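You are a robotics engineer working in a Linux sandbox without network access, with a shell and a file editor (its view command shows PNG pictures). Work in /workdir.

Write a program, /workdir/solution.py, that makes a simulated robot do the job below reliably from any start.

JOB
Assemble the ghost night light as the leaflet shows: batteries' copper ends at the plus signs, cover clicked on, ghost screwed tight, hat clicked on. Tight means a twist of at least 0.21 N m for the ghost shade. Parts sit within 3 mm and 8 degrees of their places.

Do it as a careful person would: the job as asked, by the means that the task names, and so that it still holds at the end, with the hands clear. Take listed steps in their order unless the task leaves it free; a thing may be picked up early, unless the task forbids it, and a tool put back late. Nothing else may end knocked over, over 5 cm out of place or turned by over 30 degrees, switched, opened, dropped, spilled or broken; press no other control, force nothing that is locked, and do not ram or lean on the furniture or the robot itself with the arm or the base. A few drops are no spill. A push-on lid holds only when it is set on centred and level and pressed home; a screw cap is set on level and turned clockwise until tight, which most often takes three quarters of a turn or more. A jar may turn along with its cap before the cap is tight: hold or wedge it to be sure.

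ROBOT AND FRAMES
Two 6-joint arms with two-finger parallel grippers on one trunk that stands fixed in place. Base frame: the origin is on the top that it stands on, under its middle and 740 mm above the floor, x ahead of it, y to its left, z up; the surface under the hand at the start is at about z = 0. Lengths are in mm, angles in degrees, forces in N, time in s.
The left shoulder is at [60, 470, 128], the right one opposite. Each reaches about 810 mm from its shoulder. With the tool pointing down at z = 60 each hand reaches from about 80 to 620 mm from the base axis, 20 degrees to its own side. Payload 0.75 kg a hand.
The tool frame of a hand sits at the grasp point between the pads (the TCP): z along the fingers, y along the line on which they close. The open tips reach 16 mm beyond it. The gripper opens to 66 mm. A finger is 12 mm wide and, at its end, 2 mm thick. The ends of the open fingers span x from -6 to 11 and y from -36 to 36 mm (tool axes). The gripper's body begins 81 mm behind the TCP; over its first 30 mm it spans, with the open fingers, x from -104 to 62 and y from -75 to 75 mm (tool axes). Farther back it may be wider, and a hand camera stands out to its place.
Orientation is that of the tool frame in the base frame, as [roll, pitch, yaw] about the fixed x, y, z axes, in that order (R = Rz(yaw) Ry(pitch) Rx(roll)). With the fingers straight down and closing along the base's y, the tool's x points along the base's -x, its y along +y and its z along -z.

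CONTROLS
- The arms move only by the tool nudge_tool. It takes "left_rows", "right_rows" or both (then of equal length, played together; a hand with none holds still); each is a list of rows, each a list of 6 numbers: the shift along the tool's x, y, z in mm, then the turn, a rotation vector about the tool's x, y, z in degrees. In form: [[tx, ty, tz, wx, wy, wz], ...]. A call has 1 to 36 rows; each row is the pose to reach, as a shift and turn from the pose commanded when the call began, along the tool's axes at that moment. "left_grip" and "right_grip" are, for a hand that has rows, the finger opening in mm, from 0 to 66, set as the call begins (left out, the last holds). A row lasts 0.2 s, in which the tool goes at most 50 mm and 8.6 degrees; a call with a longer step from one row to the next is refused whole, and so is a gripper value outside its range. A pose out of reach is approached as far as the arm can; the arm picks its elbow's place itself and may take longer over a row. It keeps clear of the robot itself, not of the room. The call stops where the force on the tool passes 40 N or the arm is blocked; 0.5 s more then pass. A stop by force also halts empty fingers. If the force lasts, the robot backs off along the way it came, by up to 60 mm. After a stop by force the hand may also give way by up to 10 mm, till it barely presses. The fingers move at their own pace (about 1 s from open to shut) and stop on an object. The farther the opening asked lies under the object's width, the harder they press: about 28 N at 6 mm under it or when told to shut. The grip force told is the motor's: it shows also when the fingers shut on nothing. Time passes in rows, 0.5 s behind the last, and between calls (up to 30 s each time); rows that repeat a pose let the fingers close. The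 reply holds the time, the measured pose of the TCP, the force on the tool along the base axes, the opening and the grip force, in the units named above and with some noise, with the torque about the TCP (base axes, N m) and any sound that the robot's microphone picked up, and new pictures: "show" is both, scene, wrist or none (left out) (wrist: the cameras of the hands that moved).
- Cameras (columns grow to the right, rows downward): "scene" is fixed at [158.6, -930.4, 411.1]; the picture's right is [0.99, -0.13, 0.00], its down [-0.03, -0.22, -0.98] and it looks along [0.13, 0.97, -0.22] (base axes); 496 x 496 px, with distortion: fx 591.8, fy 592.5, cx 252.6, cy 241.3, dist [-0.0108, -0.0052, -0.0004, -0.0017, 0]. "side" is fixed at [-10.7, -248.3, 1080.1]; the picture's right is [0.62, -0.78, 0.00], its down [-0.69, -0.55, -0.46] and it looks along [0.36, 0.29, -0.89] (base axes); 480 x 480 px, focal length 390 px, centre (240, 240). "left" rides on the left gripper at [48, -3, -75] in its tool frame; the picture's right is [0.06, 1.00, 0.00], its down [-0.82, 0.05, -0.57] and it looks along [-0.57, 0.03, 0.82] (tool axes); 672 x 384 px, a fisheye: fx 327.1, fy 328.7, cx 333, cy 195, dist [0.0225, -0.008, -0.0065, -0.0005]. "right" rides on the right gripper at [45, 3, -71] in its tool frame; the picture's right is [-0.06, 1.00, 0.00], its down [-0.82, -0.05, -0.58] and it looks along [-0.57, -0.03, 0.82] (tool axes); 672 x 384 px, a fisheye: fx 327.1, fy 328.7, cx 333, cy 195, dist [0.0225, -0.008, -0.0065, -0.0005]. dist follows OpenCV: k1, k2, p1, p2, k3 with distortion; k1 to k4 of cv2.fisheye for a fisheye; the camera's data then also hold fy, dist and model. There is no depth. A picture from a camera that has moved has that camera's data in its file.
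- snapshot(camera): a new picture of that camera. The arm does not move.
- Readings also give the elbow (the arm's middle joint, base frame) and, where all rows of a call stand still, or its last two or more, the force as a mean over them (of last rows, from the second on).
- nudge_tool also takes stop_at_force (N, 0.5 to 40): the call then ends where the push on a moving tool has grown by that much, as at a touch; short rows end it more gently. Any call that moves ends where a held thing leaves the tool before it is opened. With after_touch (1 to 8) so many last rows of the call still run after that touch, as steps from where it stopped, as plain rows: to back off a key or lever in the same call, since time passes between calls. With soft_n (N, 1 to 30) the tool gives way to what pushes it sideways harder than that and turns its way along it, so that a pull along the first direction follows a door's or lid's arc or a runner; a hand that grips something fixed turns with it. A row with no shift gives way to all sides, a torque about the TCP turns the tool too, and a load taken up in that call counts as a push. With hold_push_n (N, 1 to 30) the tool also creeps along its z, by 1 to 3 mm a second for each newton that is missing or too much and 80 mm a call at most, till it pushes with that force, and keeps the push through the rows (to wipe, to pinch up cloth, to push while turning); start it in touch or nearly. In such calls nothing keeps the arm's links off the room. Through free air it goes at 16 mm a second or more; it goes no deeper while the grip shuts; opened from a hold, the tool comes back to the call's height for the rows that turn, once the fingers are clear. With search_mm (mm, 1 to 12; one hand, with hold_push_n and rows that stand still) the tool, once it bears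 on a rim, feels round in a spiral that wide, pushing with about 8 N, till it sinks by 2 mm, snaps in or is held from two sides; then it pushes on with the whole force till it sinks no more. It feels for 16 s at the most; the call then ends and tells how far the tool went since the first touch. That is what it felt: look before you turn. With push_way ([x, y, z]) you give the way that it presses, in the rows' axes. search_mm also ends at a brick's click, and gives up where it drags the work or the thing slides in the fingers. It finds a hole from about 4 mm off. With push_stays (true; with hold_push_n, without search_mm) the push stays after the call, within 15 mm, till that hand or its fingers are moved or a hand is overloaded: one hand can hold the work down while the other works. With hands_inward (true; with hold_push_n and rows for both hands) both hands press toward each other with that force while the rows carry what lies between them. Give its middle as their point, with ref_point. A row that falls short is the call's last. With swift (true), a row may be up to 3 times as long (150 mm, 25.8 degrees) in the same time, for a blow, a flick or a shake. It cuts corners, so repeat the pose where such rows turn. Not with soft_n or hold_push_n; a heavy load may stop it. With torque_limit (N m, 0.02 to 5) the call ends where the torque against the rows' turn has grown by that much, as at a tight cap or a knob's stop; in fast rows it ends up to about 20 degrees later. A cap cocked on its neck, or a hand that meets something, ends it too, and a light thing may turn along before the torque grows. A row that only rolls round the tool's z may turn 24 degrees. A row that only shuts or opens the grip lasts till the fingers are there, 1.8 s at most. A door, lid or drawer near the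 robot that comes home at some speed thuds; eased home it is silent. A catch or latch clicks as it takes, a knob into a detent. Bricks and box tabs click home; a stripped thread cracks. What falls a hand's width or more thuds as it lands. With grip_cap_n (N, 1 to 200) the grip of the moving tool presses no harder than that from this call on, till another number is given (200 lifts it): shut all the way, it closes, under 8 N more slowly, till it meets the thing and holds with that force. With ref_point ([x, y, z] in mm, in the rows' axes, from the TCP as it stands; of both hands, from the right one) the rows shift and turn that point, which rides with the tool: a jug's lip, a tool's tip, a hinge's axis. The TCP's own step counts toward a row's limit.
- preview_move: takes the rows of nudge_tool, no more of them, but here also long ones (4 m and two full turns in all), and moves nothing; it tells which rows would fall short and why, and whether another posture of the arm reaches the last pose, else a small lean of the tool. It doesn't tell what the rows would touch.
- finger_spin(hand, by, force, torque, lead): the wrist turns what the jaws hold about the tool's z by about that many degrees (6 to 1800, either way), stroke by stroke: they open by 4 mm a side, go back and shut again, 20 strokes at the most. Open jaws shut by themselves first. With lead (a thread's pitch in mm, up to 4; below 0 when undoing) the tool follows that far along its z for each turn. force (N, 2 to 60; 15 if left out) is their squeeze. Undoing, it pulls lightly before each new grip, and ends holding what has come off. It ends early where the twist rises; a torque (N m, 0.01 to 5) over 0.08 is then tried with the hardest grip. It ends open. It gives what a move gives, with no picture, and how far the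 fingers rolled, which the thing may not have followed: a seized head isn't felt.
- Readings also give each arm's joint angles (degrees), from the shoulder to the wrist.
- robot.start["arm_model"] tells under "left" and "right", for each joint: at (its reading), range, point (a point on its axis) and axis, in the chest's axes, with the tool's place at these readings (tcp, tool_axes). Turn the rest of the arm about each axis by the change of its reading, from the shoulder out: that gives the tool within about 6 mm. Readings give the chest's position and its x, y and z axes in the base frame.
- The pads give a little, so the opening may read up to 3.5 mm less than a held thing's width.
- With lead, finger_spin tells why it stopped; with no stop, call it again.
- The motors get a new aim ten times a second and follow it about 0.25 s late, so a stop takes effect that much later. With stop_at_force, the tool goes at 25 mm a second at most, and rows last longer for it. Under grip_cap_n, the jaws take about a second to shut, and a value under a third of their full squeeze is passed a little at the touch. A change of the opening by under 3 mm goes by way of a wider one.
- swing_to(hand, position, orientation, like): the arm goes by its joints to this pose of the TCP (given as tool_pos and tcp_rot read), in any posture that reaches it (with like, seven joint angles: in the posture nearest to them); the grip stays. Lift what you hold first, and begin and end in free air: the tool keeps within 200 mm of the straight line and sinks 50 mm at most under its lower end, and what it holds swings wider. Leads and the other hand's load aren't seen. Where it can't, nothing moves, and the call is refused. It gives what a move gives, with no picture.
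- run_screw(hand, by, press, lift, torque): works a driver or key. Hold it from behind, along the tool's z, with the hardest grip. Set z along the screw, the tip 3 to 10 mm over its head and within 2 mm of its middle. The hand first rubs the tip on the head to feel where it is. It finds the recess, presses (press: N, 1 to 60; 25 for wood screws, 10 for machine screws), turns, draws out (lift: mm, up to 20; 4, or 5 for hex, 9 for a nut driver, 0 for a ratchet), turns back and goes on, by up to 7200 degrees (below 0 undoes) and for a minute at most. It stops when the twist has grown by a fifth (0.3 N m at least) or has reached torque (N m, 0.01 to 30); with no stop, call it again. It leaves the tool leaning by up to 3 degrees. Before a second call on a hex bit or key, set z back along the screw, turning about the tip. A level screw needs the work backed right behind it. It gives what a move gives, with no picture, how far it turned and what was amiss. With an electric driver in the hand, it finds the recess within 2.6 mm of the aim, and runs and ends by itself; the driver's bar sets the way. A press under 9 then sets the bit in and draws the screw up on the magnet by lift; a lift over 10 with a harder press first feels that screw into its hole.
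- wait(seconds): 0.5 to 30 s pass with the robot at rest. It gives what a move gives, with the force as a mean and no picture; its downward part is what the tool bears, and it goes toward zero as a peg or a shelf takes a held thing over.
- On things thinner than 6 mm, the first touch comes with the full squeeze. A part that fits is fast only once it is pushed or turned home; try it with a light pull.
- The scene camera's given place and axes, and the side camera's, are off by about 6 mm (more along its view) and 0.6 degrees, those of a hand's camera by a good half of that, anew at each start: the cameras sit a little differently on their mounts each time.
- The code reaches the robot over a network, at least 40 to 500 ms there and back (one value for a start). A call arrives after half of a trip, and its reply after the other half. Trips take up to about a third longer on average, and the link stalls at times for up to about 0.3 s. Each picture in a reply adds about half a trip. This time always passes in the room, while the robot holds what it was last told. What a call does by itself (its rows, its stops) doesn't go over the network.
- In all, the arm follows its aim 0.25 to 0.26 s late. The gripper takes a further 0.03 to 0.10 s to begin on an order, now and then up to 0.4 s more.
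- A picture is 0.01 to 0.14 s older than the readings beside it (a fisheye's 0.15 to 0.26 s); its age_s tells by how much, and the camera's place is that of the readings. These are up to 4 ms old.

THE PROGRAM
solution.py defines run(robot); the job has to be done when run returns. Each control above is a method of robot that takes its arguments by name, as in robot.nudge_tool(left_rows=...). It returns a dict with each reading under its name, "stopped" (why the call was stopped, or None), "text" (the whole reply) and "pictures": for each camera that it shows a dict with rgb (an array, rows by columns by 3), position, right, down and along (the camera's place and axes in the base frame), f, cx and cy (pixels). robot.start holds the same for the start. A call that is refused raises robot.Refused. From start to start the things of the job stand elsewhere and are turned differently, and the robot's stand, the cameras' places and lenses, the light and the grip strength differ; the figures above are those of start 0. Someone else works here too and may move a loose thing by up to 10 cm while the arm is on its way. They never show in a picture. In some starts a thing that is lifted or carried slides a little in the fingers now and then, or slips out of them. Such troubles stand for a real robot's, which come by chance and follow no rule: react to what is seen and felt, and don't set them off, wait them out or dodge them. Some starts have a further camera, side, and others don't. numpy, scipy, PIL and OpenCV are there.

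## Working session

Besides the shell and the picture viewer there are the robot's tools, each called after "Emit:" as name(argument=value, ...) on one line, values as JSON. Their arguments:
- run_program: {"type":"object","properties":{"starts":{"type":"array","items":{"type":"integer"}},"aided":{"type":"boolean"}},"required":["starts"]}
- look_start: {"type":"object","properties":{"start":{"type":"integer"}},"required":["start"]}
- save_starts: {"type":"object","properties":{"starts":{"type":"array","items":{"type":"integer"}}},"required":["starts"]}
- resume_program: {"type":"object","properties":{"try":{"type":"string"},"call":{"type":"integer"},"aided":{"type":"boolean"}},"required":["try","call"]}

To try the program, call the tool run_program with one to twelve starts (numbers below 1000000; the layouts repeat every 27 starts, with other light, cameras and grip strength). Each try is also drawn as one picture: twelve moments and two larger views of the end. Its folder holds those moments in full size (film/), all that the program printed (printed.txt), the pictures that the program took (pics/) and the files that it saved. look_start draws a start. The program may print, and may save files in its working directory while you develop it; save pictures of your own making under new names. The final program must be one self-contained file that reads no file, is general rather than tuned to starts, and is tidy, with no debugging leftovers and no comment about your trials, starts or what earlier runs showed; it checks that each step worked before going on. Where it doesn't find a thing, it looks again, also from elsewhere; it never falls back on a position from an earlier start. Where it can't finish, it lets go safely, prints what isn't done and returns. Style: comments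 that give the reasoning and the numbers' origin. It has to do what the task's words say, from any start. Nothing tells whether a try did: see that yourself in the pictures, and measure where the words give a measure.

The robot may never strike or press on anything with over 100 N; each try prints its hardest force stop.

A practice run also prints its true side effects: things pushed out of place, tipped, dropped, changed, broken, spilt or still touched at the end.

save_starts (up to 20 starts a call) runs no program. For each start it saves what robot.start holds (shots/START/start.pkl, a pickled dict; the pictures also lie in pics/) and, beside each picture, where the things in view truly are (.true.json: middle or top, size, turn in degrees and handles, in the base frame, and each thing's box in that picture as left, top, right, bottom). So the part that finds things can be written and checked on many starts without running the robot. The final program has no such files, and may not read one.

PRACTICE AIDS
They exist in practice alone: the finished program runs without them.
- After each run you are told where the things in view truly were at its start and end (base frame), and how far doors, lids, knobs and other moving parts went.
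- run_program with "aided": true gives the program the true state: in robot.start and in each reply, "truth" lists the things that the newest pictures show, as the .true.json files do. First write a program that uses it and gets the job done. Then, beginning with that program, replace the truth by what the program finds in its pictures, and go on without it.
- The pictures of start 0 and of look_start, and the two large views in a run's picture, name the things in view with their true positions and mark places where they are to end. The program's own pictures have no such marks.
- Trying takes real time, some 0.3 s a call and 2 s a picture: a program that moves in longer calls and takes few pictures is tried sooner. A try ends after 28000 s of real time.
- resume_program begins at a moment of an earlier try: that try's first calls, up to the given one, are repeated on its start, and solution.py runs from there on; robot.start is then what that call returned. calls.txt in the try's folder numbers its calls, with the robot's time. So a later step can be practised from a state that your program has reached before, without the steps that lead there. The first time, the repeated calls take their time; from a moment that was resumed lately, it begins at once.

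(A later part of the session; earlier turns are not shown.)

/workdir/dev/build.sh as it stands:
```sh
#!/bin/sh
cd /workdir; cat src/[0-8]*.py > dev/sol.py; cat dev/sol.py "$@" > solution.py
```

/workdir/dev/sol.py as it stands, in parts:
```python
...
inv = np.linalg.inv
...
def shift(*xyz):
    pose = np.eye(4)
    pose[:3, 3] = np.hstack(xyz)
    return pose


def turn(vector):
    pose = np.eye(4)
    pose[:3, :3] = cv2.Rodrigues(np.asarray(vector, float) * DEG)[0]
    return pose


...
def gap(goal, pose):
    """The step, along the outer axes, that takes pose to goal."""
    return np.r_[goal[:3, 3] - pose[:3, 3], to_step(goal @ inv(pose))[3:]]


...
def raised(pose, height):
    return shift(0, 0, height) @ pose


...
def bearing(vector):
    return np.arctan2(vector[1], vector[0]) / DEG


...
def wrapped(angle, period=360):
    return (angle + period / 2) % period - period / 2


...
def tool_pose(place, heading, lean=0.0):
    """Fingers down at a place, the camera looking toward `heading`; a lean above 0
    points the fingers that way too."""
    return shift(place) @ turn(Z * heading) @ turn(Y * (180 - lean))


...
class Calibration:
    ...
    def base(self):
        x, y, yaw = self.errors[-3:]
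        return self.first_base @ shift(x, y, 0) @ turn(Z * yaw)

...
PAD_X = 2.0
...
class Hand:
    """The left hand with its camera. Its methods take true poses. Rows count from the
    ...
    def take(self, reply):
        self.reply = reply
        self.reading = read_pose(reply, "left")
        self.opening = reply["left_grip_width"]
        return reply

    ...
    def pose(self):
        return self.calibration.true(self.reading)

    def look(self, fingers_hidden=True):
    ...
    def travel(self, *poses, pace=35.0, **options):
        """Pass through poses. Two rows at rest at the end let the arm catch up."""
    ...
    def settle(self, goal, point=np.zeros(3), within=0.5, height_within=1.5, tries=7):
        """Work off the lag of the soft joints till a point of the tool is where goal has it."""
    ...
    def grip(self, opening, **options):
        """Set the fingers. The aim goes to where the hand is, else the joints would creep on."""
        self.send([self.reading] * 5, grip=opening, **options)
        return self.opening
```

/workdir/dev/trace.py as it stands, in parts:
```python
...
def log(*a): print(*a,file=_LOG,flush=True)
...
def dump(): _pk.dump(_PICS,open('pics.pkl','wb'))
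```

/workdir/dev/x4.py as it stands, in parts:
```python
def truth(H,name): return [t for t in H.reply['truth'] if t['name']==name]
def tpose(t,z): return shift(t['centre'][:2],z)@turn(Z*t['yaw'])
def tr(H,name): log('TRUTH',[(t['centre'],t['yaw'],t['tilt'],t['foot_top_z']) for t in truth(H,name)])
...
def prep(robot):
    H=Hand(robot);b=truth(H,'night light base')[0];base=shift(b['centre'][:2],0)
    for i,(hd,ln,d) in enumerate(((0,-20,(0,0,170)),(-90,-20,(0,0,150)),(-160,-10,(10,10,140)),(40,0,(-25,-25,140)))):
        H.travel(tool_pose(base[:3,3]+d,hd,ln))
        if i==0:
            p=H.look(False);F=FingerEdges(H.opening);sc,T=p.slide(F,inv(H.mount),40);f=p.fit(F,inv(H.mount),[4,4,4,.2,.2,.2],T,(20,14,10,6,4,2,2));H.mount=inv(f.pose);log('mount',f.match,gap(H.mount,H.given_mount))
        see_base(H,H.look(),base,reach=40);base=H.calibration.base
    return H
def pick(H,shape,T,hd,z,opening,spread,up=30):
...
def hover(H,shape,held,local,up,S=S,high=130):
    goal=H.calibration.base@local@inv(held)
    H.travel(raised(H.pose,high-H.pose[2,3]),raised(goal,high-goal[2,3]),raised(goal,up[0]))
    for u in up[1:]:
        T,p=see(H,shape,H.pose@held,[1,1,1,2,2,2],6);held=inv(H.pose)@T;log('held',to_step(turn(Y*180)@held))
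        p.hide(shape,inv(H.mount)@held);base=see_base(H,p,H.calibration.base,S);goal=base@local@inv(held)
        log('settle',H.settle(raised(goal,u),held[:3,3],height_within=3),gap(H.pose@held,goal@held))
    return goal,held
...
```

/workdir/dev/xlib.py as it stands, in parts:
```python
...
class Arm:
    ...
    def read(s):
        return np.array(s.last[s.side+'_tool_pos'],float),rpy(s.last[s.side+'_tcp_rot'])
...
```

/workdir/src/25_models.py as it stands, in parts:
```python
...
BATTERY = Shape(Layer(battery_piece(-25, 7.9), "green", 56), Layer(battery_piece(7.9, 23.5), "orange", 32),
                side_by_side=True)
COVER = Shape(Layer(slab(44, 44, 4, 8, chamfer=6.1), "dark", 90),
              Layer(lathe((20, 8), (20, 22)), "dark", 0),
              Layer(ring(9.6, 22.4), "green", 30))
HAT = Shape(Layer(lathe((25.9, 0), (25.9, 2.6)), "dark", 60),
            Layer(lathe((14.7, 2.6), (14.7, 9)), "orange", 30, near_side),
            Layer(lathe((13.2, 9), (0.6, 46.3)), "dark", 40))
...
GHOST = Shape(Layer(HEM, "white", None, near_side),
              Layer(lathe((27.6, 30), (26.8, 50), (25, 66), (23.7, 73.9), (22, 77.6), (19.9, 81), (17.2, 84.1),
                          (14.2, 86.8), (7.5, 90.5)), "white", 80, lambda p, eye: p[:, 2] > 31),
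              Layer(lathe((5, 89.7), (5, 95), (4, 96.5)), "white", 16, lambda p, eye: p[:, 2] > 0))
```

View /workdir/pics/m.png

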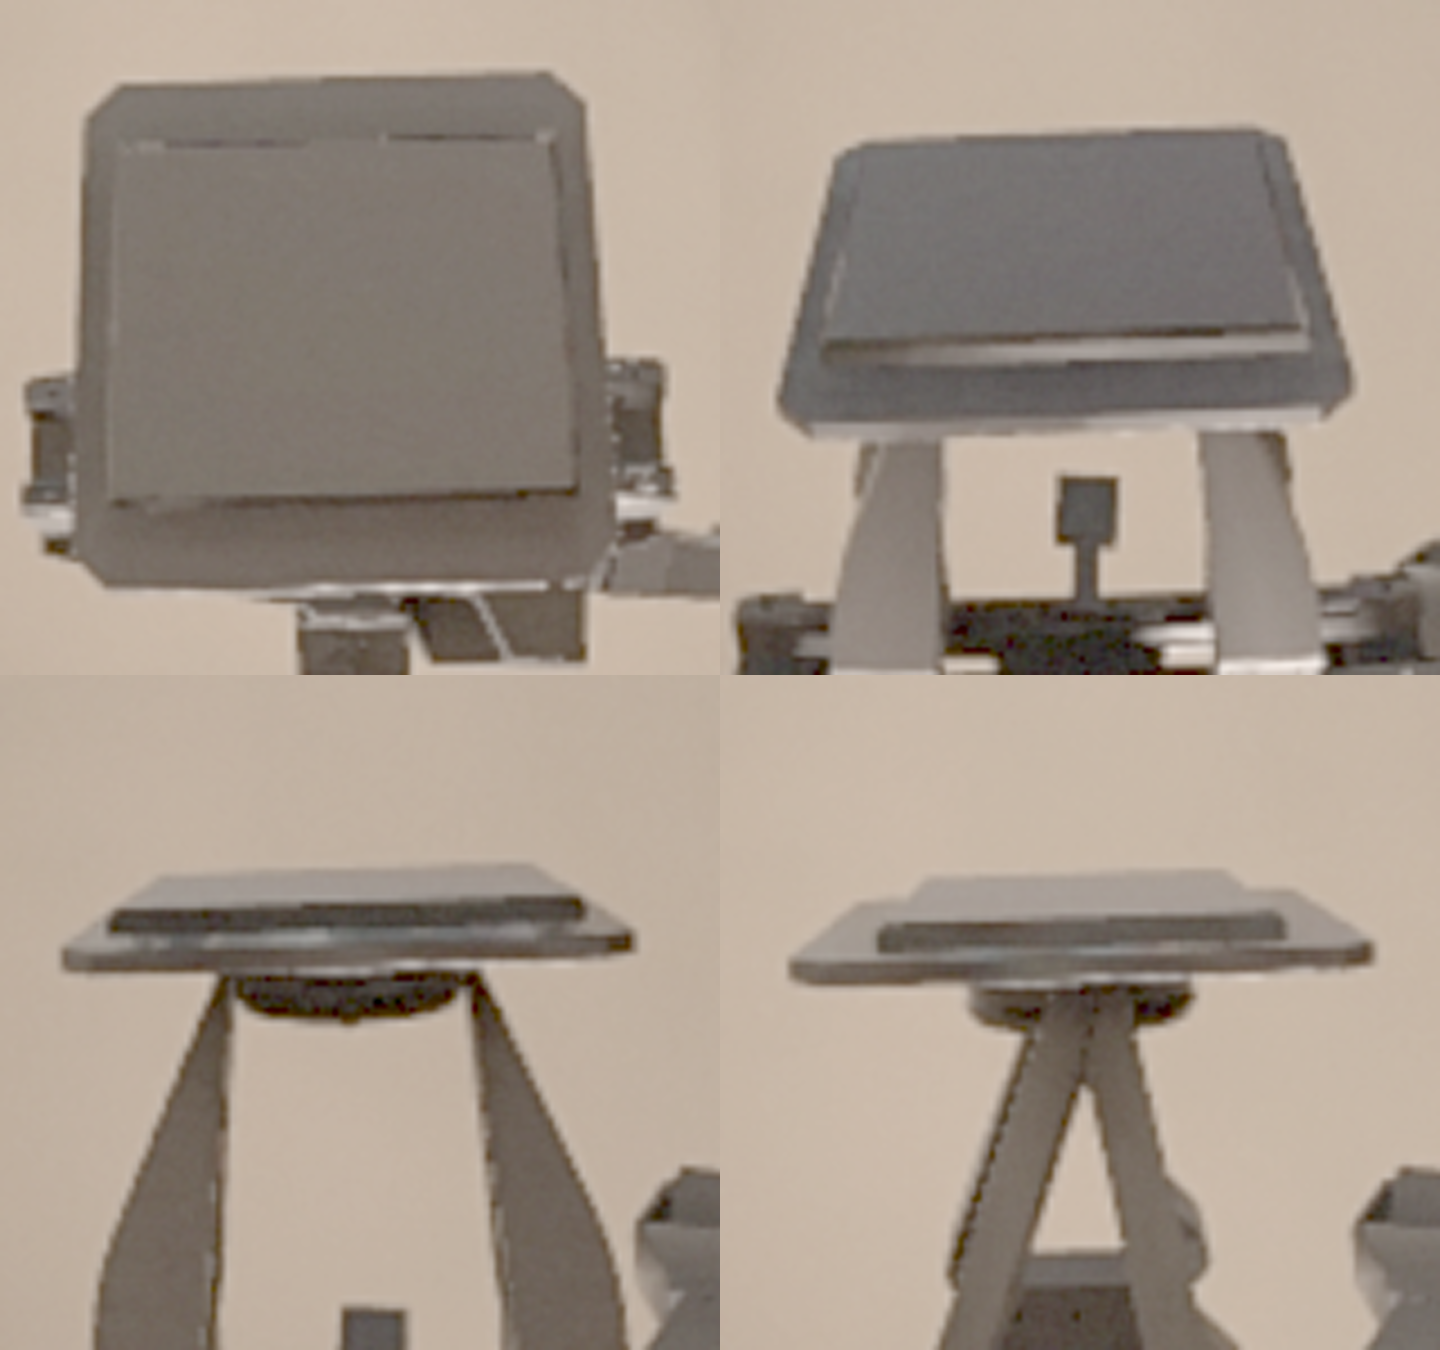

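```bash
cd /workdir
cat > dev/x6.py <<'E'
def toff(H): return H.calibration.base[:3,3]-np.r_[truth(H,'night light base')[0]['centre'][:2],0]
def push(H,f,n=10,**k):
    r=H.take(H.robot.nudge_tool(left_rows=[[0]*6]*n,hold_push_n=f,push_way=(-H.aim[2,:3]).tolist(),**k));log('TEXT',r['text'][:400].replace('\n','|'))
    a=H.reading;H.take(H.robot.wait(seconds=2));log('after wait',gap(H.reading,a))
    log('PREV',H.robot.preview_move(left_rows=[[0,0,900,0,0,0]]))
    H.aim=H.reading
def main(robot):
    H=prep(robot);off=shift(toff(H))
    for t,x in zip(truth(H,'green battery'),(-15,15)):
        held=pick(H,BATTERY,off@tpose(t,7.2),lambda T:wrapped(bearing(T[:,0])+45,180)-45,18.5,34,[8,8,1.5,.01,1,10])
        goal,held=hover(H,BATTERY,held,shift(x,0,16)@turn(Z*-90),(50,28,18));tr(H,'green battery')
        push(H,12,search_mm=2);tr(H,'green battery');log('gap',gap(H.pose,goal))
        H.grip(22);H.travel(raised(H.pose,60),pace=10);H.look();tr(H,'green battery')
    held=pick(H,COVER,off@tpose(truth(H,'bulb cover')[0],0),lambda T:wrapped(bearing(T[:,0])+45,90)-45,26,60,[8,8,1.5,2,2,10])
    for yaw in (-180,-90):
        goal=H.calibration.base@shift(0,0,26)@turn(Z*yaw)@inv(held)
        H.travel(raised(H.pose,130-H.pose[2,3]),raised(goal,80),raised(goal,25));H.look()
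        H.settle(raised(goal,8),held[:3,3],height_within=2);tr(H,'bulb cover');tr(H,'night light base');log('gap',gap(H.pose,goal))
        push(H,20,search_mm=3);tr(H,'bulb cover');tr(H,'night light base');log('gap',gap(H.pose,goal));H.look()
    H.grip(55);H.travel(raised(H.pose,60),pace=10);H.look();tr(H,'bulb cover')
    _pk.dump((H.calibration.__dict__,H.mount),open('state.pkl','wb'))
E
dev/build.sh dev/trace.py dev/x4.py dev/x6.py
```

```text
(no output)
```

Emit:
run_program(starts=[5], aided=true)

```text
start 5: the program ran to its end; ended at 187 s after 121 calls; force stops 0; side effects: none; picture: runs/010_start5/film.png
truly, at the start (base frame, mm): green battery middle [372.0, 79.0, 7.0], turned -57.0 degrees; green battery middle [174.0, 99.0, 7.0], turned 167.0 degrees; bulb cover middle [337.0, 384.0, 11.0], turned -67.0 degrees; ghost shade middle [145.0, 193.0, 48.0], turned -21.0 degrees; witch hat middle [260.0, 66.0, 23.0], turned 100.0 degrees; potion stand middle [316.0, -297.0, 10.0], turned -90.0 degrees; eyeball stopper middle [211.0, -359.0, 25.0], turned -90.0 degrees; night light base middle [311.0, 183.0, 15.0], turned -90.0 degrees; leaflet middle [595.0, -297.0, 133.0], turned -90.0 degrees; leaflet middle [576.0, 276.0, 133.0], turned -86.0 degrees; pumpkin stopper middle [211.0, -315.0, 26.0], turned -90.0 degrees; oval potion bottle middle [211.0, -212.0, 35.0], turned -110.0 degrees; round potion bottle middle [366.0, -132.0, 35.0], turned -70.0 degrees; six-sided potion bottle middle [211.0, -137.0, 35.0], turned -75.0 degrees; square potion bottle middle [291.0, -92.0, 35.0], turned -115.0 degrees
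truly, at the end (base frame, mm): green battery middle [439.0, 139.0, 7.0], turned 42.0 degrees; green battery middle [326.0, 182.0, 16.0], turned -90.0 degrees; bulb cover middle [310.0, 182.0, 36.0], turned -90.0 degrees; ghost shade middle [145.0, 193.0, 48.0], turned -21.0 degrees; witch hat middle [260.0, 66.0, 23.0], turned 100.0 degrees; night light base middle [310.0, 182.0, 15.0], turned -90.0 degrees; leaflet middle [576.0, 276.0, 133.0], turned -86.0 degrees; potion stand middle [316.0, -297.0, 10.0], turned -90.0 degrees; eyeball stopper middle [211.0, -359.0, 25.0], turned -90.0 degrees; square potion bottle middle [291.0, -92.0, 35.0], turned -115.0 degrees; leaflet middle [595.0, -297.0, 133.0], turned -90.0 degrees; pumpkin stopper middle [211.0, -315.0, 26.0], turned -90.0 degrees; round potion bottle middle [366.0, -132.0, 35.0], turned -70.0 degrees; six-sided potion bottle middle [211.0, -137.0, 35.0], turned -75.0 degrees; oval potion bottle middle [211.0, -212.0, 35.0], turned -110.0 degrees
```

```bash
cd /workdir && grep -v -E '^  #[0-9]+ t[0-9]+ nudge \[[^{]*$' runs/010_start5/log.txt | cut -c1-520
```

```text
mount 0.9484536082474226 [ 0.2 -1.2  2.7 -0.4 -0.  -0.1]
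base 1 [-3.   8.7  3.   1.5  2.   1.4] 1.0 1.0
base 2 [ 1.2 -0.7  0.1 -0.5 -1.  -0.2] 1.0 1.0
base 3 [ 0.3  0.8 -0.  -0.1 -0.1 -0.1] 1.0 1.0
base 4 [ 0.6 -0.9  0.2 -0.3 -0.1  0. ] 1.0 0.97
  #10 t20 nudge [  -9.9 -119.6   57.3   -0.1    0.1   96.9] {'left_grip': 34.0} @ [376.7, 80.0, 83.1] F [ 1 -2  5] Mz 0.03 g 34.0 0.1  
see 5 [ 0.4 -0.9 -1.6 -0.7 -0.4 -0.2] 0.96 1.0
see 6 [-0. -0.  0. -0. -0. -0.] 0.0 1.0
see 7 [0. 0. 0. 0. 0. 0.] 0.0 1.0
  #31 t40 nudge [ 2.4  2.  -0.4 -0.5  0.3 -0.1] {'left_grip': 0.0} @ [376.1, 82.3, 18.4] F [ 4 -6  3] Mz 0.08 g 0.0 20.2  
held [ -1.5  -1.  -11.   -0.1  -1.    0. ]
see 8 [ 0. -0.  0. -0. -0. -0.] 0.0 0.38
held [ -0.5  -0.6 -11.   -0.2  -0.9   0.1]
see 9 [ 0.3 -0.  -0.  -0.  -0.  -0.9] 0.11 0.36
held [  1.1   0.4 -10.9  -0.2  -1.   -0.8]
base 9 [-0.3 -0.2  0.   0.1  0.1  0. ] 1.0 0.51
settle False [ 0.  -0.6 26.8  0.  -0.   0.2]
see 10 [ 0.   1.  -1.1  1.   0.   0.4] 0.21 0.36
held [  1.6   1.2 -11.6  -0.4  -0.1  -0.3]
base 10 [-0.4 -0.2  0.  -0.1 -0.2  0. ] 0.99 0.47
settle True [ 0.2  0.4 18.1  0.1 -0.   0.1]
TRUTH [([439.0, 139.0, 7.0], 42.0, 96, [-1.0, 15.0]), ([174.0, 99.0, 7.0], 167.0, 0, [0.0, 15.0])]
  #48 t75 nudge [0 0 0 0 0 0] {'hold_push_n': 12, 'push_way': [-0.016965201368294023, 0.017873133700781814, 0.9996963204064755], 'search_mm': 2} @ [297.2, 187.8, 26.4] F [-8  7  9] Mz 0.01 g 0.0 20.4  {'the left tool went since the first touch': [-0.6, 0.2, 0.1]}
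TEXT time: 75.0|left_tool_pos: [297.2, 187.8, 26.4]|left_tcp_rot: [180.0, -0.1, 91.3]|left_ft_force: [-8.0, 7.4, 8.7]|left_mean force: [1.92, -1.59, 12.15]|left_moment: [-0.1, -0.29, 0.01]|left_grip_width: 0.0|left_gripper_force: 20.4|left_joint angles: [50.1, 13.6, 0.0, 113.0, -0.2, 53.4, -38.6]|left_elbow: [143.0, 371.1, 406.2]|right_tool_pos: [395.8, -469.1, 204.0]|right_tcp_rot: [-179.9, -0.5, -179
  #49 t78 wait  {'seconds': 2} @ [297.3, 187.7, 26.4] F [-8  6 10] Mz 0.0 g 0.0 20.1  
after wait [ 0.1 -0.1  0.   0.1  0.  -0.1]
PREV {'stopped': None, 'text': 'left hand would fall short: row 1 (row 1: joint 2 at its end (1 is at the shoulder); short by 560.0 mm and 0.0 degrees; no clear posture reaches the last pose from here)', 'left hand would fall short': 'row 1 (row 1: joint 2 at its end (1 is at the shoulder); short by 560.0 mm and 0.0 degrees; no clear posture reaches the last pose from here)', 'truth': [{'name': 'green battery', 'centre': [439.0, 139.0, 7.0], 'size': [50.0, 14.0, 15.0], 'yaw': 42.0, 'tilt': 96, 'foot_top_z': [-1.0, 
TRUTH [([439.0, 139.0, 7.0], 42.0, 96, [-1.0, 15.0]), ([174.0, 99.0, 7.0], 167.0, 0, [0.0, 15.0])]
gap [ 1.3 -1.8 -2.3 -1.1 -0.9 -1.2]
  #51 t80 nudge [ 0. -0.  0. -0. -0. -0.] {'left_grip': 22.0} @ [299.3, 189.0, 23.4] F [-1  2  4] Mz -0.02 g 22.0 0.1  
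TRUTH [([439.0, 139.0, 7.0], 42.0, 96, [-1.0, 15.0]), ([174.0, 99.0, 7.0], 167.0, 0, [0.0, 15.0])]
  #54 t86 nudge [ -82.3 -120.5    2.3    0.1    1.   -77.9] {'left_grip': 34.0} @ [185.1, 105.3, 78.4] F [ 1 -2  5] Mz -0.04 g 34.0 0.2  
see 12 [-0.3 -1.  -1.2 -0.  -0.2  0.2] 0.97 1.0
see 13 [ 0.4 -0.2  0.2 -0.1 -0.5 -0.2] 0.88 1.0
see 14 [-1.4  0.3  2.3  0.2  0.9  0.5] 0.74 1.0
  #64 t95 nudge [-1.4 -1.1  2.9 -0.7  0.3 -0.9] {'left_grip': 0.0} @ [180.7, 102.6, 19.3] F [-6  9  7] Mz -0.11 g 13.2 26.1  
held [  -3.5    0.3   -8.6    0.1   -0.4 -179.9]
see 15 [-1.1 -0.   1.7  1.   1.5 -0.3] 0.86 0.65
held [ -4.3   0.   -6.8   2.6  -0.7 179.8]
see 16 [ 1.4  0.9 -0.6 -0.2  0.2  0.3] 0.84 0.64
held [  -4.2    0.    -6.8   -2.7    1.  -179.9]
base 16 [-0.5  0.7  0.1 -0.2 -0.9  0.1] 0.98 0.46
settle True [ 0.4  0.3 26.9 -0.2 -0.  -0. ]
see 17 [ 1.2  0.8 -0.5  0.1 -0.   0.1] 0.82 0.64
held [  -4.     0.1   -7.    -2.5    1.  -179.8]
base 17 [-0.3 -0.   0.2  0.  -0.3  0.1] 0.78 0.44
settle True [ 0.1  0.3 16.1  0.2  0.1  0.2]
TRUTH [([439.0, 139.0, 7.0], 42.0, 96, [-1.0, 15.0]), ([327.0, 185.0, 30.0], -90.0, 2, [22.0, 39.0])]
  #77 t115 nudge [0 0 0 0 0 0] {'hold_push_n': 12, 'push_way': [0.01840886555123955, 0.018021934741250654, 0.9996681066920654], 'search_mm': 2} @ [328.8, 189.7, 24.6] F [0 0 1] Mz 0.04 g 13.2 25.2 stopped in row 10 (left hand): it sank and bears again, or is held from two sides; the commanded pose is now the measured one {'the left tool went since the first touch': [-2.6, 0.4, -8.0], 'heard': 'snap', 'stopped in row 10 (left hand)': 'it sank and bears again, or is held from two sides; the commanded pose is now the 
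TEXT time: 114.8|left_tool_pos: [328.8, 189.7, 24.6]|left_tcp_rot: [-179.8, 2.0, -88.1]|left_ft_force: [-0.3, 0.3, 0.8]|left_mean force: [-3.62, 2.82, 10.48]|left_moment: [-0.29, -0.16, 0.04]|left_grip_width: 13.2|left_gripper_force: 25.2|left_joint angles: [47.0, 17.6, 0.0, 107.4, -1.7, 56.5, 139.8]|left_elbow: [161.0, 362.2, 396.1]|right_tool_pos: [395.8, -469.1, 204.2]|right_tcp_rot: [-179.9, -0.4, 
  #78 t117 wait  {'seconds': 2} @ [328.7, 189.7, 24.8] F [0 0 0] Mz 0.06 g 13.2 26.1  
after wait [-0.1  0.   0.2  0.1  0.   0. ]
PREV {'stopped': None, 'text': 'left hand would fall short: row 1 (row 1: joint 2 at its end (1 is at the shoulder); short by 559.0 mm and 0.0 degrees; no clear posture reaches the last pose from here)', 'left hand would fall short': 'row 1 (row 1: joint 2 at its end (1 is at the shoulder); short by 559.0 mm and 0.0 degrees; no clear posture reaches the last pose from here)', 'truth': [{'name': 'green battery', 'centre': [439.0, 139.0, 7.0], 'size': [50.0, 14.0, 15.0], 'yaw': 42.0, 'tilt': 96, 'foot_top_z': [-1.0, 
TRUTH [([439.0, 139.0, 7.0], 42.0, 96, [-1.0, 15.0]), ([327.0, 182.0, 16.0], -90.0, 14, [7.0, 25.0])]
gap [ 0.6 -2.3  0.2 -0.2 -0.3  0. ]
  #80 t119 nudge [ 0. -0.  0. -0.  0.  0.] {'left_grip': 22.0} @ [328.6, 189.5, 25.0] F [-3  4  0] Mz 0.06 g 22.0 0.0  
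TRUTH [([439.0, 139.0, 7.0], 42.0, 96, [-1.0, 15.0]), ([327.0, 182.0, 16.0], -90.0, 13, [7.0, 25.0])]
  #83 t128 nudge [-194.3  -16.5    5.9    1.6    3.3  156.7] {'left_grip': 60.0} @ [339.1, 383.7, 91.0] F [0 0 6] Mz 0.0 g 60.0 0.1  
see 19 [-1.4  0.1  0.1 -0.1 -0.1 -0.4] 1.0 0.79
see 20 [ 0.4 -0.3 -0.   0.1 -0.1 -0. ] 0.98 0.75
see 21 [-0.2  0.  -0.2  0.   0.1 -0.1] 0.9 0.82
  #95 t139 nudge [-1.6  0.6 -2.6 -0.4 -0.9  0.2] {'left_grip': 0.0} @ [336.6, 383.7, 25.2] F [ 5 -3  2] Mz -0.06 g 39.6 26.1  
held [ -2.2   0.9 -25.    0.1   0.1  -0.1]
see 22 [-1.  -0.5  0.  -0.1  0.2 -0.1] 0.89 0.71
held [ -0.9   0.2 -24.8  -0.2   0.1  -0.1]
TRUTH [([312.0, 184.0, 43.0], 180.0, 0, [32.0, 54.0])]
TRUTH [([312.0, 182.0, 15.0], -90.0, 0, [0.0, 30.0])]
gap [ 0.4 -0.4  6.9 -0.   0.3 -0.3]
  #107 t168 nudge [0 0 0 0 0 0] {'hold_push_n': 20, 'push_way': [0.005926050533314821, -0.0018657228827162482, 0.9999807003153617], 'search_mm': 3} @ [307.6, 180.0, 54.2] F [12 -7 14] Mz 0.03 g 39.2 25.9  {'the left tool went since the first touch': [-8.0, -4.8, -2.3]}
TEXT time: 168.0|left_tool_pos: [307.6, 180.0, 54.2]|left_tcp_rot: [178.3, -1.3, 3.4]|left_ft_force: [12.4, -7.0, 13.9]|left_mean force: [2.12, -2.52, 11.77]|left_moment: [-0.13, 0.21, 0.03]|left_grip_width: 39.2|left_gripper_force: 25.9|left_joint angles: [49.5, 11.4, 0.0, 110.0, -0.1, 56.4, -127.1]|left_elbow: [136.2, 380.1, 410.2]|right_tool_pos: [395.8, -469.1, 204.2]|right_tcp_rot: [-179.9, -0.4, 
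  #108 t171 wait  {'seconds': 2} @ [306.5, 180.2, 54.1] F [ 9 -6 14] Mz 0.0 g 39.6 25.9  
after wait [-1.1  0.2 -0.1 -0.   0.1 -0.1]
PREV {'stopped': None, 'text': 'left hand would fall short: row 1 (row 1: joint 2 at its end (1 is at the shoulder); short by 536.0 mm and 0.0 degrees; no clear posture reaches the last pose from here)', 'left hand would fall short': 'row 1 (row 1: joint 2 at its end (1 is at the shoulder); short by 536.0 mm and 0.0 degrees; no clear posture reaches the last pose from here)', 'truth': [{'name': 'green battery', 'centre': [439.0, 139.0, 7.0], 'size': [50.0, 14.0, 15.0], 'yaw': 42.0, 'tilt': 96, 'foot_top_z': [-1.0, 
TRUTH [([306.0, 175.0, 39.0], -179.0, 3, [26.0, 52.0])]
TRUTH [([310.0, 183.0, 15.0], -90.0, 0, [0.0, 30.0])]
gap [-5.6 -8.9  2.4 -2.7 -2.3  1.2]
TRUTH [([311.0, 184.0, 43.0], -90.0, 2, [30.0, 56.0])]
TRUTH [([310.0, 184.0, 15.0], -90.0, 0, [0.0, 30.0])]
gap [ 0.3  0.   6.2 -0.   0.2  0.1]
  #115 t180 nudge [0 0 0 0 0 0] {'hold_push_n': 20, 'push_way': [-0.0028410567673728894, -0.0007074708713556788, 0.9999957139315201], 'search_mm': 3} @ [313.1, 185.4, 51.2] F [ 4 -3  4] Mz 0.0 g 39.6 26.2 stopped in row 10 (left hand): it sank and bears again, or is held from two sides; the commanded pose is now the measured one {'the left tool went since the first touch': [0.6, -1.4, -0.8], 'heard': 'snap', 'stopped in row 10 (left hand)': 'it sank and bears again, or is held from two sides; the commanded pose is 
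TEXT time: 180.5|left_tool_pos: [313.1, 185.4, 51.2]|left_tcp_rot: [-179.3, -0.9, 92.1]|left_ft_force: [4.2, -3.2, 4.4]|left_mean force: [-1.76, 1.6, 15.07]|left_moment: [0.07, 0.55, 0.0]|left_grip_width: 39.6|left_gripper_force: 26.2|left_joint angles: [48.3, 13.5, 0.0, 107.6, 0.0, 60.1, -39.6]|left_elbow: [145.0, 375.0, 406.1]|right_tool_pos: [395.8, -469.1, 204.2]|right_tcp_rot: [-179.9, -0.4, -179.
  #116 t183 wait  {'seconds': 2} @ [313.1, 185.3, 51.3] F [ 2 -2  3] Mz 0.03 g 39.6 26.0  
after wait [ 0.  -0.1  0.1 -0.  -0.  -0. ]
PREV {'stopped': None, 'text': 'left hand would fall short: row 1 (row 1: joint 2 at its end (1 is at the shoulder); short by 530.0 mm and 0.0 degrees; no clear posture reaches the last pose from here)', 'left hand would fall short': 'row 1 (row 1: joint 2 at its end (1 is at the shoulder); short by 530.0 mm and 0.0 degrees; no clear posture reaches the last pose from here)', 'truth': [{'name': 'green battery', 'centre': [439.0, 139.0, 7.0], 'size': [50.0, 14.0, 15.0], 'yaw': 42.0, 'tilt': 96, 'foot_top_z': [-1.0, 
TRUTH [([311.0, 183.0, 36.0], -90.0, 0, [25.0, 47.0])]
TRUTH [([311.0, 183.0, 15.0], -90.0, 0, [0.0, 30.0])]
gap [ 0.9 -2.1 -0.7 -0.2 -0.4  0.1]
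  #119 t185 nudge [ 1.6 -0.5 -0.2 -0.1 -0.  -0. ] {'left_grip': 55.0} @ [316.7, 185.4, 51.9] F [11 -9  5] Mz -0.07 g 53.6 0.0  
TRUTH [([310.0, 182.0, 36.0], -90.0, 0, [26.0, 47.0])]
```

```bash
cd /workdir && tail -3 runs/010_start5/calls.txt | cut -c1-200; cat >> dev/trace.py <<'E'
_MOV=[];_send=Hand.send
def _s(s,aims,*a,**k):
    r0,a0,t0=s.reading,s.aim,s.reply['time'];ok=_send(s,aims,*a,**k);_MOV.append((r0,a0,t0,aims,s.reading,s.reply['time'],ok,s.reply['left_ft_force'],s.reply['left_moment']));return ok
Hand.send=_s
def dump(): _pk.dump(_PICS,open('pics.pkl','wb'));_pk.dump(_MOV,open('mov.pkl','wb'))
E
./py - <<'E'
import pickle,base64
b=base64.b64encode(open('runs/010_start5/state.pkl','rb').read()).decode()
open('dev/state.py','w').write("import base64\nSTATE=_pk.loads(base64.b64decode('%s'))\n"%b)
E
cat > dev/x7.py <<'E'
def toff(H): return H.calibration.base[:3,3]-np.r_[truth(H,'night light base')[0]['centre'][:2],0]
def push(H,f,n=10,**k):
    r=H.take(H.robot.nudge_tool(left_rows=[[0]*6]*n,hold_push_n=f,push_way=(-H.aim[2,:3]).round(3).tolist(),**k));H.aim=H.reading
def main(robot):
    if 'left_tool_pos' not in robot.start or 'left' not in robot.start.get('pictures',{}):
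        robot.start=robot.r.nudge_tool(left_rows=[[0]*6]*5,show='both')
    H=Hand(robot);H.calibration.__dict__,H.mount=STATE
    off=shift(toff(H))
    global PAD_X;PAD_X=0
    H.travel(raised(H.pose,80));T=off@tpose(truth(H,'ghost shade')[0],0)@turn(Z*-81);H.travel(tool_pose((*T[:2,3],170),-60))
    held=pick(H,GHOST,T,lambda T:-60,64,66,[8,8,1.5,.3,.3,10],up=60);tr(H,'ghost shade')
    goal=H.calibration.base@shift(0,0,34)@turn(Z*(bearing((H.pose@held)[:,0])))@inv(held)
    H.travel(raised(H.pose,60),raised(goal,80),raised(goal,40));H.look()
    H.settle(raised(goal,19),held[:3,3],height_within=2);tr(H,'ghost shade');tr(H,'bulb cover');log('gap',gap(H.pose,goal))
    for k in range(3):
        push(H,6,5);tr(H,'ghost shade');log('gap',gap(H.pose,goal))
    H.look()
    for k in range(4):
        r=H.take(robot.finger_spin(hand='left',by=180,force=15,torque=.3,lead=3));H.aim=H.reading;tr(H,'ghost shade');tr(H,'night light base');log('gap',gap(H.pose,goal));H.look()
    H.grip(66);H.travel(raised(H.pose,70),pace=10);H.look();tr(H,'ghost shade')
    T=off@tpose(truth(H,'witch hat')[0],0);H.travel(raised(H.pose,30),tool_pose((*T[:2,3],190),-120))
    held=pick(H,HAT,T,lambda T:-120,20,46,[8,8,1.5,.3,.3,.01],up=45);tr(H,'witch hat')
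    goal=H.calibration.base@shift(0,0,34+88)@turn(Z*(bearing((H.pose@held)[:,0])))@inv(held)
    H.travel(raised(H.pose,130),raised(goal,60),raised(goal,35));H.look()
    H.settle(raised(goal,14),held[:3,3],height_within=2);tr(H,'witch hat');tr(H,'ghost shade');log('gap',gap(H.pose,goal));H.look()
    for k in range(3):
        push(H,4+4*k,5);tr(H,'witch hat');log('gap',gap(H.pose,goal))
    H.look();H.grip(46);H.travel(raised(H.pose,70),pace=10);H.look();tr(H,'witch hat');tr(H,'ghost shade')
E
dev/build.sh dev/trace.py dev/x4.py dev/state.py dev/x7.py
```

```text
119 184.8 s nudge_tool
120 187.1 s nudge_tool
121 187.2 s snapshot
```

Emit:
resume_program(try="010_start5", call=120, aided=true)

```text
start 5: the program ran to its end; ended at 504 s after 63 calls; force stops 1, the hardest at 40 N; side effects: none; picture: runs/011_start5/film.png
truly, at the start (base frame, mm): green battery middle [372.0, 79.0, 7.0], turned -57.0 degrees; green battery middle [174.0, 99.0, 7.0], turned 167.0 degrees; bulb cover middle [337.0, 384.0, 11.0], turned -67.0 degrees; ghost shade middle [145.0, 193.0, 48.0], turned -21.0 degrees; witch hat middle [260.0, 66.0, 23.0], turned 100.0 degrees; potion stand middle [316.0, -297.0, 10.0], turned -90.0 degrees; eyeball stopper middle [211.0, -359.0, 25.0], turned -90.0 degrees; night light base middle [311.0, 183.0, 15.0], turned -90.0 degrees; leaflet middle [595.0, -297.0, 133.0], turned -90.0 degrees; leaflet middle [576.0, 276.0, 133.0], turned -86.0 degrees; pumpkin stopper middle [211.0, -315.0, 26.0], turned -90.0 degrees; oval potion bottle middle [211.0, -212.0, 35.0], turned -110.0 degrees; round potion bottle middle [366.0, -132.0, 35.0], turned -70.0 degrees; six-sided potion bottle middle [211.0, -137.0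, 35.0], turned -75.0 degrees; square potion bottle middle [291.0, -92.0, 35.0], turned -115.0 degrees
truly, at the end (base frame, mm): green battery middle [439.0, 139.0, 7.0], turned 42.0 degrees; green battery middle [340.0, 190.0, 28.0], turned -91.0 degrees; bulb cover middle [326.0, 190.0, 48.0], turned -91.0 degrees; ghost shade middle [326.0, 190.0, 99.0], turned 11.0 degrees; witch hat middle [448.0, 31.0, 23.0], turned -85.0 degrees; night light base middle [325.0, 190.0, 27.0], turned -91.0 degrees; potion stand middle [316.0, -297.0, 10.0], turned -90.0 degrees; eyeball stopper middle [211.0, -359.0, 25.0], turned -90.0 degrees; leaflet middle [595.0, -297.0, 133.0], turned -90.0 degrees; pumpkin stopper middle [211.0, -315.0, 26.0], turned -90.0 degrees; leaflet middle [576.0, 276.0, 133.0], turned -86.0 degrees; square potion bottle middle [291.0, -92.0, 35.0], turned -115.0 degrees; oval potion bottle middle [211.0, -212.0, 35.0], turned -110.0 degrees; round potion bottle middle [366.0, -132.0, 35.0], turned -70.0 degrees; six-sided potion bottle middle [211.0, -137.0, 35.0], turned -75.0 degrees
```

```bash
cd /workdir && ls runs | tail -2; grep -v -E '^  #[0-9]+ t[0-9]+ nudge \[[^{]*$' runs/011*/log.txt | cut -c1-520
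```

```text
010_start5
011_start5
  #3 t194 nudge [-0.5 -0.1 16.   0.   0.   0. ] {'left_grip': 66.0} @ [151.2, 202.2, 157.5] F [ 0  4 -7] Mz -0.04 g 66.0 0.1  
see 0 [-0.3 -2.3  0.4 -0.  -0.1 -0.1] 0.93 1.0
see 1 [-0.3 -0.  -0.9 -0.1  0.   0.5] 0.81 1.0
see 2 [-0.3 -0.4  1.5 -0.1  0.  -0.3] 0.73 1.0
  #13 t204 nudge [-4.   1.7 -8.9 -0.4 -2.6 -0.1] {'left_grip': 0.0} @ [152.2, 197.3, 66.9] F [  5 -12  -4] Mz 0.02 g 51.6 25.8  
held [ -3.   -3.6 -64.5  -1.1   0.5 -41.9]
see 3 [ 4.9 -1.1  3.2 -0.7 -1.2  0.4] 0.86 0.77
held [  0.3  -0.1 -61.5  -0.   -0.5 -41.5]
TRUTH [([149.0, 196.0, 109.0], -21.0, 2, [60.0, 159.0])]
TRUTH [([311.0, 184.0, 99.0], -22.0, 1, [51.0, 148.0])]
TRUTH [([310.0, 182.0, 36.0], -90.0, 0, [26.0, 47.0])]
gap [-0.   0.3 18.   0.1  0.1  0.1]
  #22 t215 nudge [0 0 0 0 0 0] {'hold_push_n': 6, 'push_way': [-0.074, 0.014, 0.997]} @ [313.7, 187.0, 106.0] F [ 1 -1 10] Mz 0.01 g 51.6 25.5  
TRUTH [([312.0, 182.0, 90.0], -21.0, 0, [42.0, 139.0])]
gap [ 1.  -1.   9.1 -0.3 -0.3  0.1]
  #23 t217 nudge [0 0 0 0 0 0] {'hold_push_n': 6, 'push_way': [-0.03, 0.007, 1.0]} @ [313.6, 187.1, 105.9] F [ 1  0 11] Mz -0.04 g 51.6 25.5  
TRUTH [([312.0, 182.0, 90.0], -21.0, 0, [42.0, 138.0])]
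gap [ 0.9 -0.9  9.  -0.3 -0.3  0.1]
  #24 t218 nudge [0 0 0 0 0 0] {'hold_push_n': 6, 'push_way': [-0.031, 0.007, 0.999]} @ [313.6, 187.0, 105.8] F [ 1  0 10] Mz -0.01 g 51.6 26.4  
TRUTH [([312.0, 182.0, 90.0], -21.0, 0, [42.0, 138.0])]
gap [ 0.9 -1.   8.9 -0.3 -0.3  0.1]
  #26 t275 finge  {'hand': 'left', 'by': 180, 'force': 15, 'torque': 0.3, 'lead': 3} @ [313.3, 185.7, 85.8] F [-1  3  5] Mz 0.04 g 54.4 14.7 the arm has no room for the strokes {'fingers rolled': 143.0, 'strokes': 5}
TRUTH [([310.0, 183.0, 89.0], -161.0, 0, [41.0, 137.0])]
TRUTH [([310.0, 183.0, 15.0], -90.0, 0, [0.0, 30.0])]
gap [   0.    -3.   -11.2   -0.8    3.  -165.9]
  #28 t349 finge  {'hand': 'left', 'by': 180, 'force': 15, 'torque': 0.3, 'lead': 3} @ [314.0, 186.9, 68.0] F [2 0 9] Mz 0.09 g 64.8 0.1  {'fingers rolled': 131.0, 'strokes': 4}
TRUTH [([312.0, 176.0, 90.0], 73.0, 4, [39.0, 141.0])]
TRUTH [([312.0, 182.0, 18.0], -90.0, 4, [0.0, 37.0])]
gap [   1.    -1.8  -29.2    1.3    4.2 -119.3]
  #30 t416 finge  {'hand': 'left', 'by': 180, 'force': 15, 'torque': 0.3, 'lead': 3} @ [309.9, 183.2, 63.1] F [-2  1  7] Mz 0.08 g 65.6 0.2  {'fingers rolled': 63.0, 'strokes': 4}
TRUTH [([312.0, 183.0, 87.0], 13.0, 0, [39.0, 135.0])]
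TRUTH [([312.0, 183.0, 15.0], -90.0, 0, [0.0, 30.0])]
gap [  -3.6   -5.5  -34.2   -0.1    7.3 -168.6]
  #32 t469 finge  {'hand': 'left', 'by': 180, 'force': 15, 'torque': 0.3, 'lead': 3} @ [313.1, 184.0, 62.3] F [ 4 -5  6] Mz 0.08 g 58.4 14.8 the arm has no room for the strokes {'fingers rolled': 3.0, 'strokes': 3}
TRUTH [([311.0, 184.0, 87.0], 12.0, 0, [39.0, 135.0])]
TRUTH [([310.0, 184.0, 15.0], -90.0, 0, [0.0, 30.0])]
gap [  -0.5   -4.8  -35.2    1.9   10.7 -169.7]
  #34 t471 nudge [-1.2 -1.2  0.3 -0.   0.2 -0.1] {'left_grip': 66.0} @ [312.6, 183.9, 62.1] F [  7 -10   8] Mz 0.09 g 66.0 0.1  
  #35 t473 nudge [ -6.1  -4.9 -69.4   0.   -0.1   0.3]  @ [308.9, 186.5, 98.5] F [ 1  1 -8] Mz -0.06 g 66.0 0.1  {'left hand out of reach, approached as far as the arm can': 'row 6 (row 6: joint 6 at its end (1 is at the shoulder); short by 10.0 mm and 1.0 degrees)'}
TRUTH [([311.0, 184.0, 87.0], 12.0, 0, [39.0, 135.0])]
  #38 t479 nudge [-2.   2.6 95.   0.  -0.   0. ] {'left_grip': 46.0} @ [262.1, 72.3, 78.3] F [ 0 -3  5] Mz -0.03 g 46.0 0.0  
see 11 [-1.3 -2.2  0.6 -0.   0.1  0. ] 0.97 1.0
see 12 [-0.5  0.2 -0.6  0.1  0.  -0. ] 1.0 1.0
see 13 [-0.  -0.1  0.4  0.1  0.1 -0. ] 0.97 0.82
  #47 t487 nudge [-2.1 -1.2 18.6 -0.4  0.4 -0.1] {'left_grip': 0.0} @ [262.1, 68.3, 21.8] F [ 3  0 31] Mz -0.05 g 26.8 26.2  
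held [  -2.4   -2.1  -19.4   -1.1   -2.  -139.6]
see 14 [-0.2 -2.8  0.9  0.3 -1.5 -0.1] 0.85 0.72
held [   0.1    0.1  -18.4   -1.7   -0.2 -139.7]
TRUTH [([255.0, 68.0, 44.0], 100.0, 2, [20.0, 68.0])]
  #54 t495 nudge [ 4.8  1.4 10.3  1.2  1.3 -0.3]  @ [310.3, 185.8, 166.0] F [-1  2  2] Mz 0.01 g 26.4 25.9 stopped in row 3 (left hand): the force on the tool passed its limit at 40 N (the readings are from after the stop); the commanded pose is now the measured one {'heard': 'pop', 'stops so far': '1, the hardest at 40 N', 'stopped in row 3 (left hand)': 'the force on the tool passed its limit at 40 N (the readings are from after the stop); the commanded pose is now the measured one'}
TRUTH [([308.0, 181.0, 169.0], 99.0, 2, [145.0, 193.0])]
TRUTH [([321.0, 188.0, 99.0], 11.0, 0, [51.0, 147.0])]
gap [-2.3 -3.6 24.5 -1.6 -0.6 -0.1]
  #56 t497 nudge [0 0 0 0 0 0] {'hold_push_n': 4, 'push_way': [0.031, -0.002, 1.0]} @ [311.4, 184.6, 166.2] F [ 3 -3 10] Mz 0.05 g 26.4 25.8  {'stops so far': '1, the hardest at 40 N'}
TRUTH [([309.0, 179.0, 169.0], 99.0, 2, [145.0, 194.0])]
gap [-1.2 -4.8 24.8 -2.  -1.  -0. ]
  #57 t498 nudge [0 0 0 0 0 0] {'hold_push_n': 8, 'push_way': [0.033, -0.012, 0.999]} @ [311.7, 184.2, 166.1] F [ 4 -5 12] Mz -0.01 g 26.4 26.5  {'stops so far': '1, the hardest at 40 N'}
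TRUTH [([309.0, 179.0, 169.0], 99.0, 3, [144.0, 194.0])]
gap [-0.9 -5.2 24.7 -2.3 -1.3 -0.1]
  #58 t500 nudge [0 0 0 0 0 0] {'hold_push_n': 12, 'push_way': [0.035, -0.019, 0.999]} @ [312.1, 183.8, 165.9] F [ 5 -6 18] Mz 0.07 g 26.4 26.3  {'stops so far': '1, the hardest at 40 N'}
TRUTH [([309.0, 179.0, 169.0], 99.0, 3, [144.0, 194.0])]
gap [-0.5 -5.6 24.6 -2.6 -1.7 -0.1]
  #60 t502 nudge [ 0.1 -0.8  0.1 -0.1  0.  -0. ] {'left_grip': 46.0} @ [309.7, 185.3, 159.6] F [ 2 -2  5] Mz 0.01 g 46.4 0.1  {'stops so far': '1, the hardest at 40 N'}
  #61 t504 nudge [ -1.8  -0.3 -63.9   0.7   0.1  -0.1]  @ [309.4, 185.9, 211.0] F [ 0  0 -7] Mz -0.02 g 46.4 0.0  {'stops so far': '1, the hardest at 40 N'}
TRUTH [([448.0, 31.0, 23.0], -85.0, 0, [0.0, 46.0])]
TRUTH [([326.0, 190.0, 99.0], 11.0, 0, [51.0, 147.0])]
```

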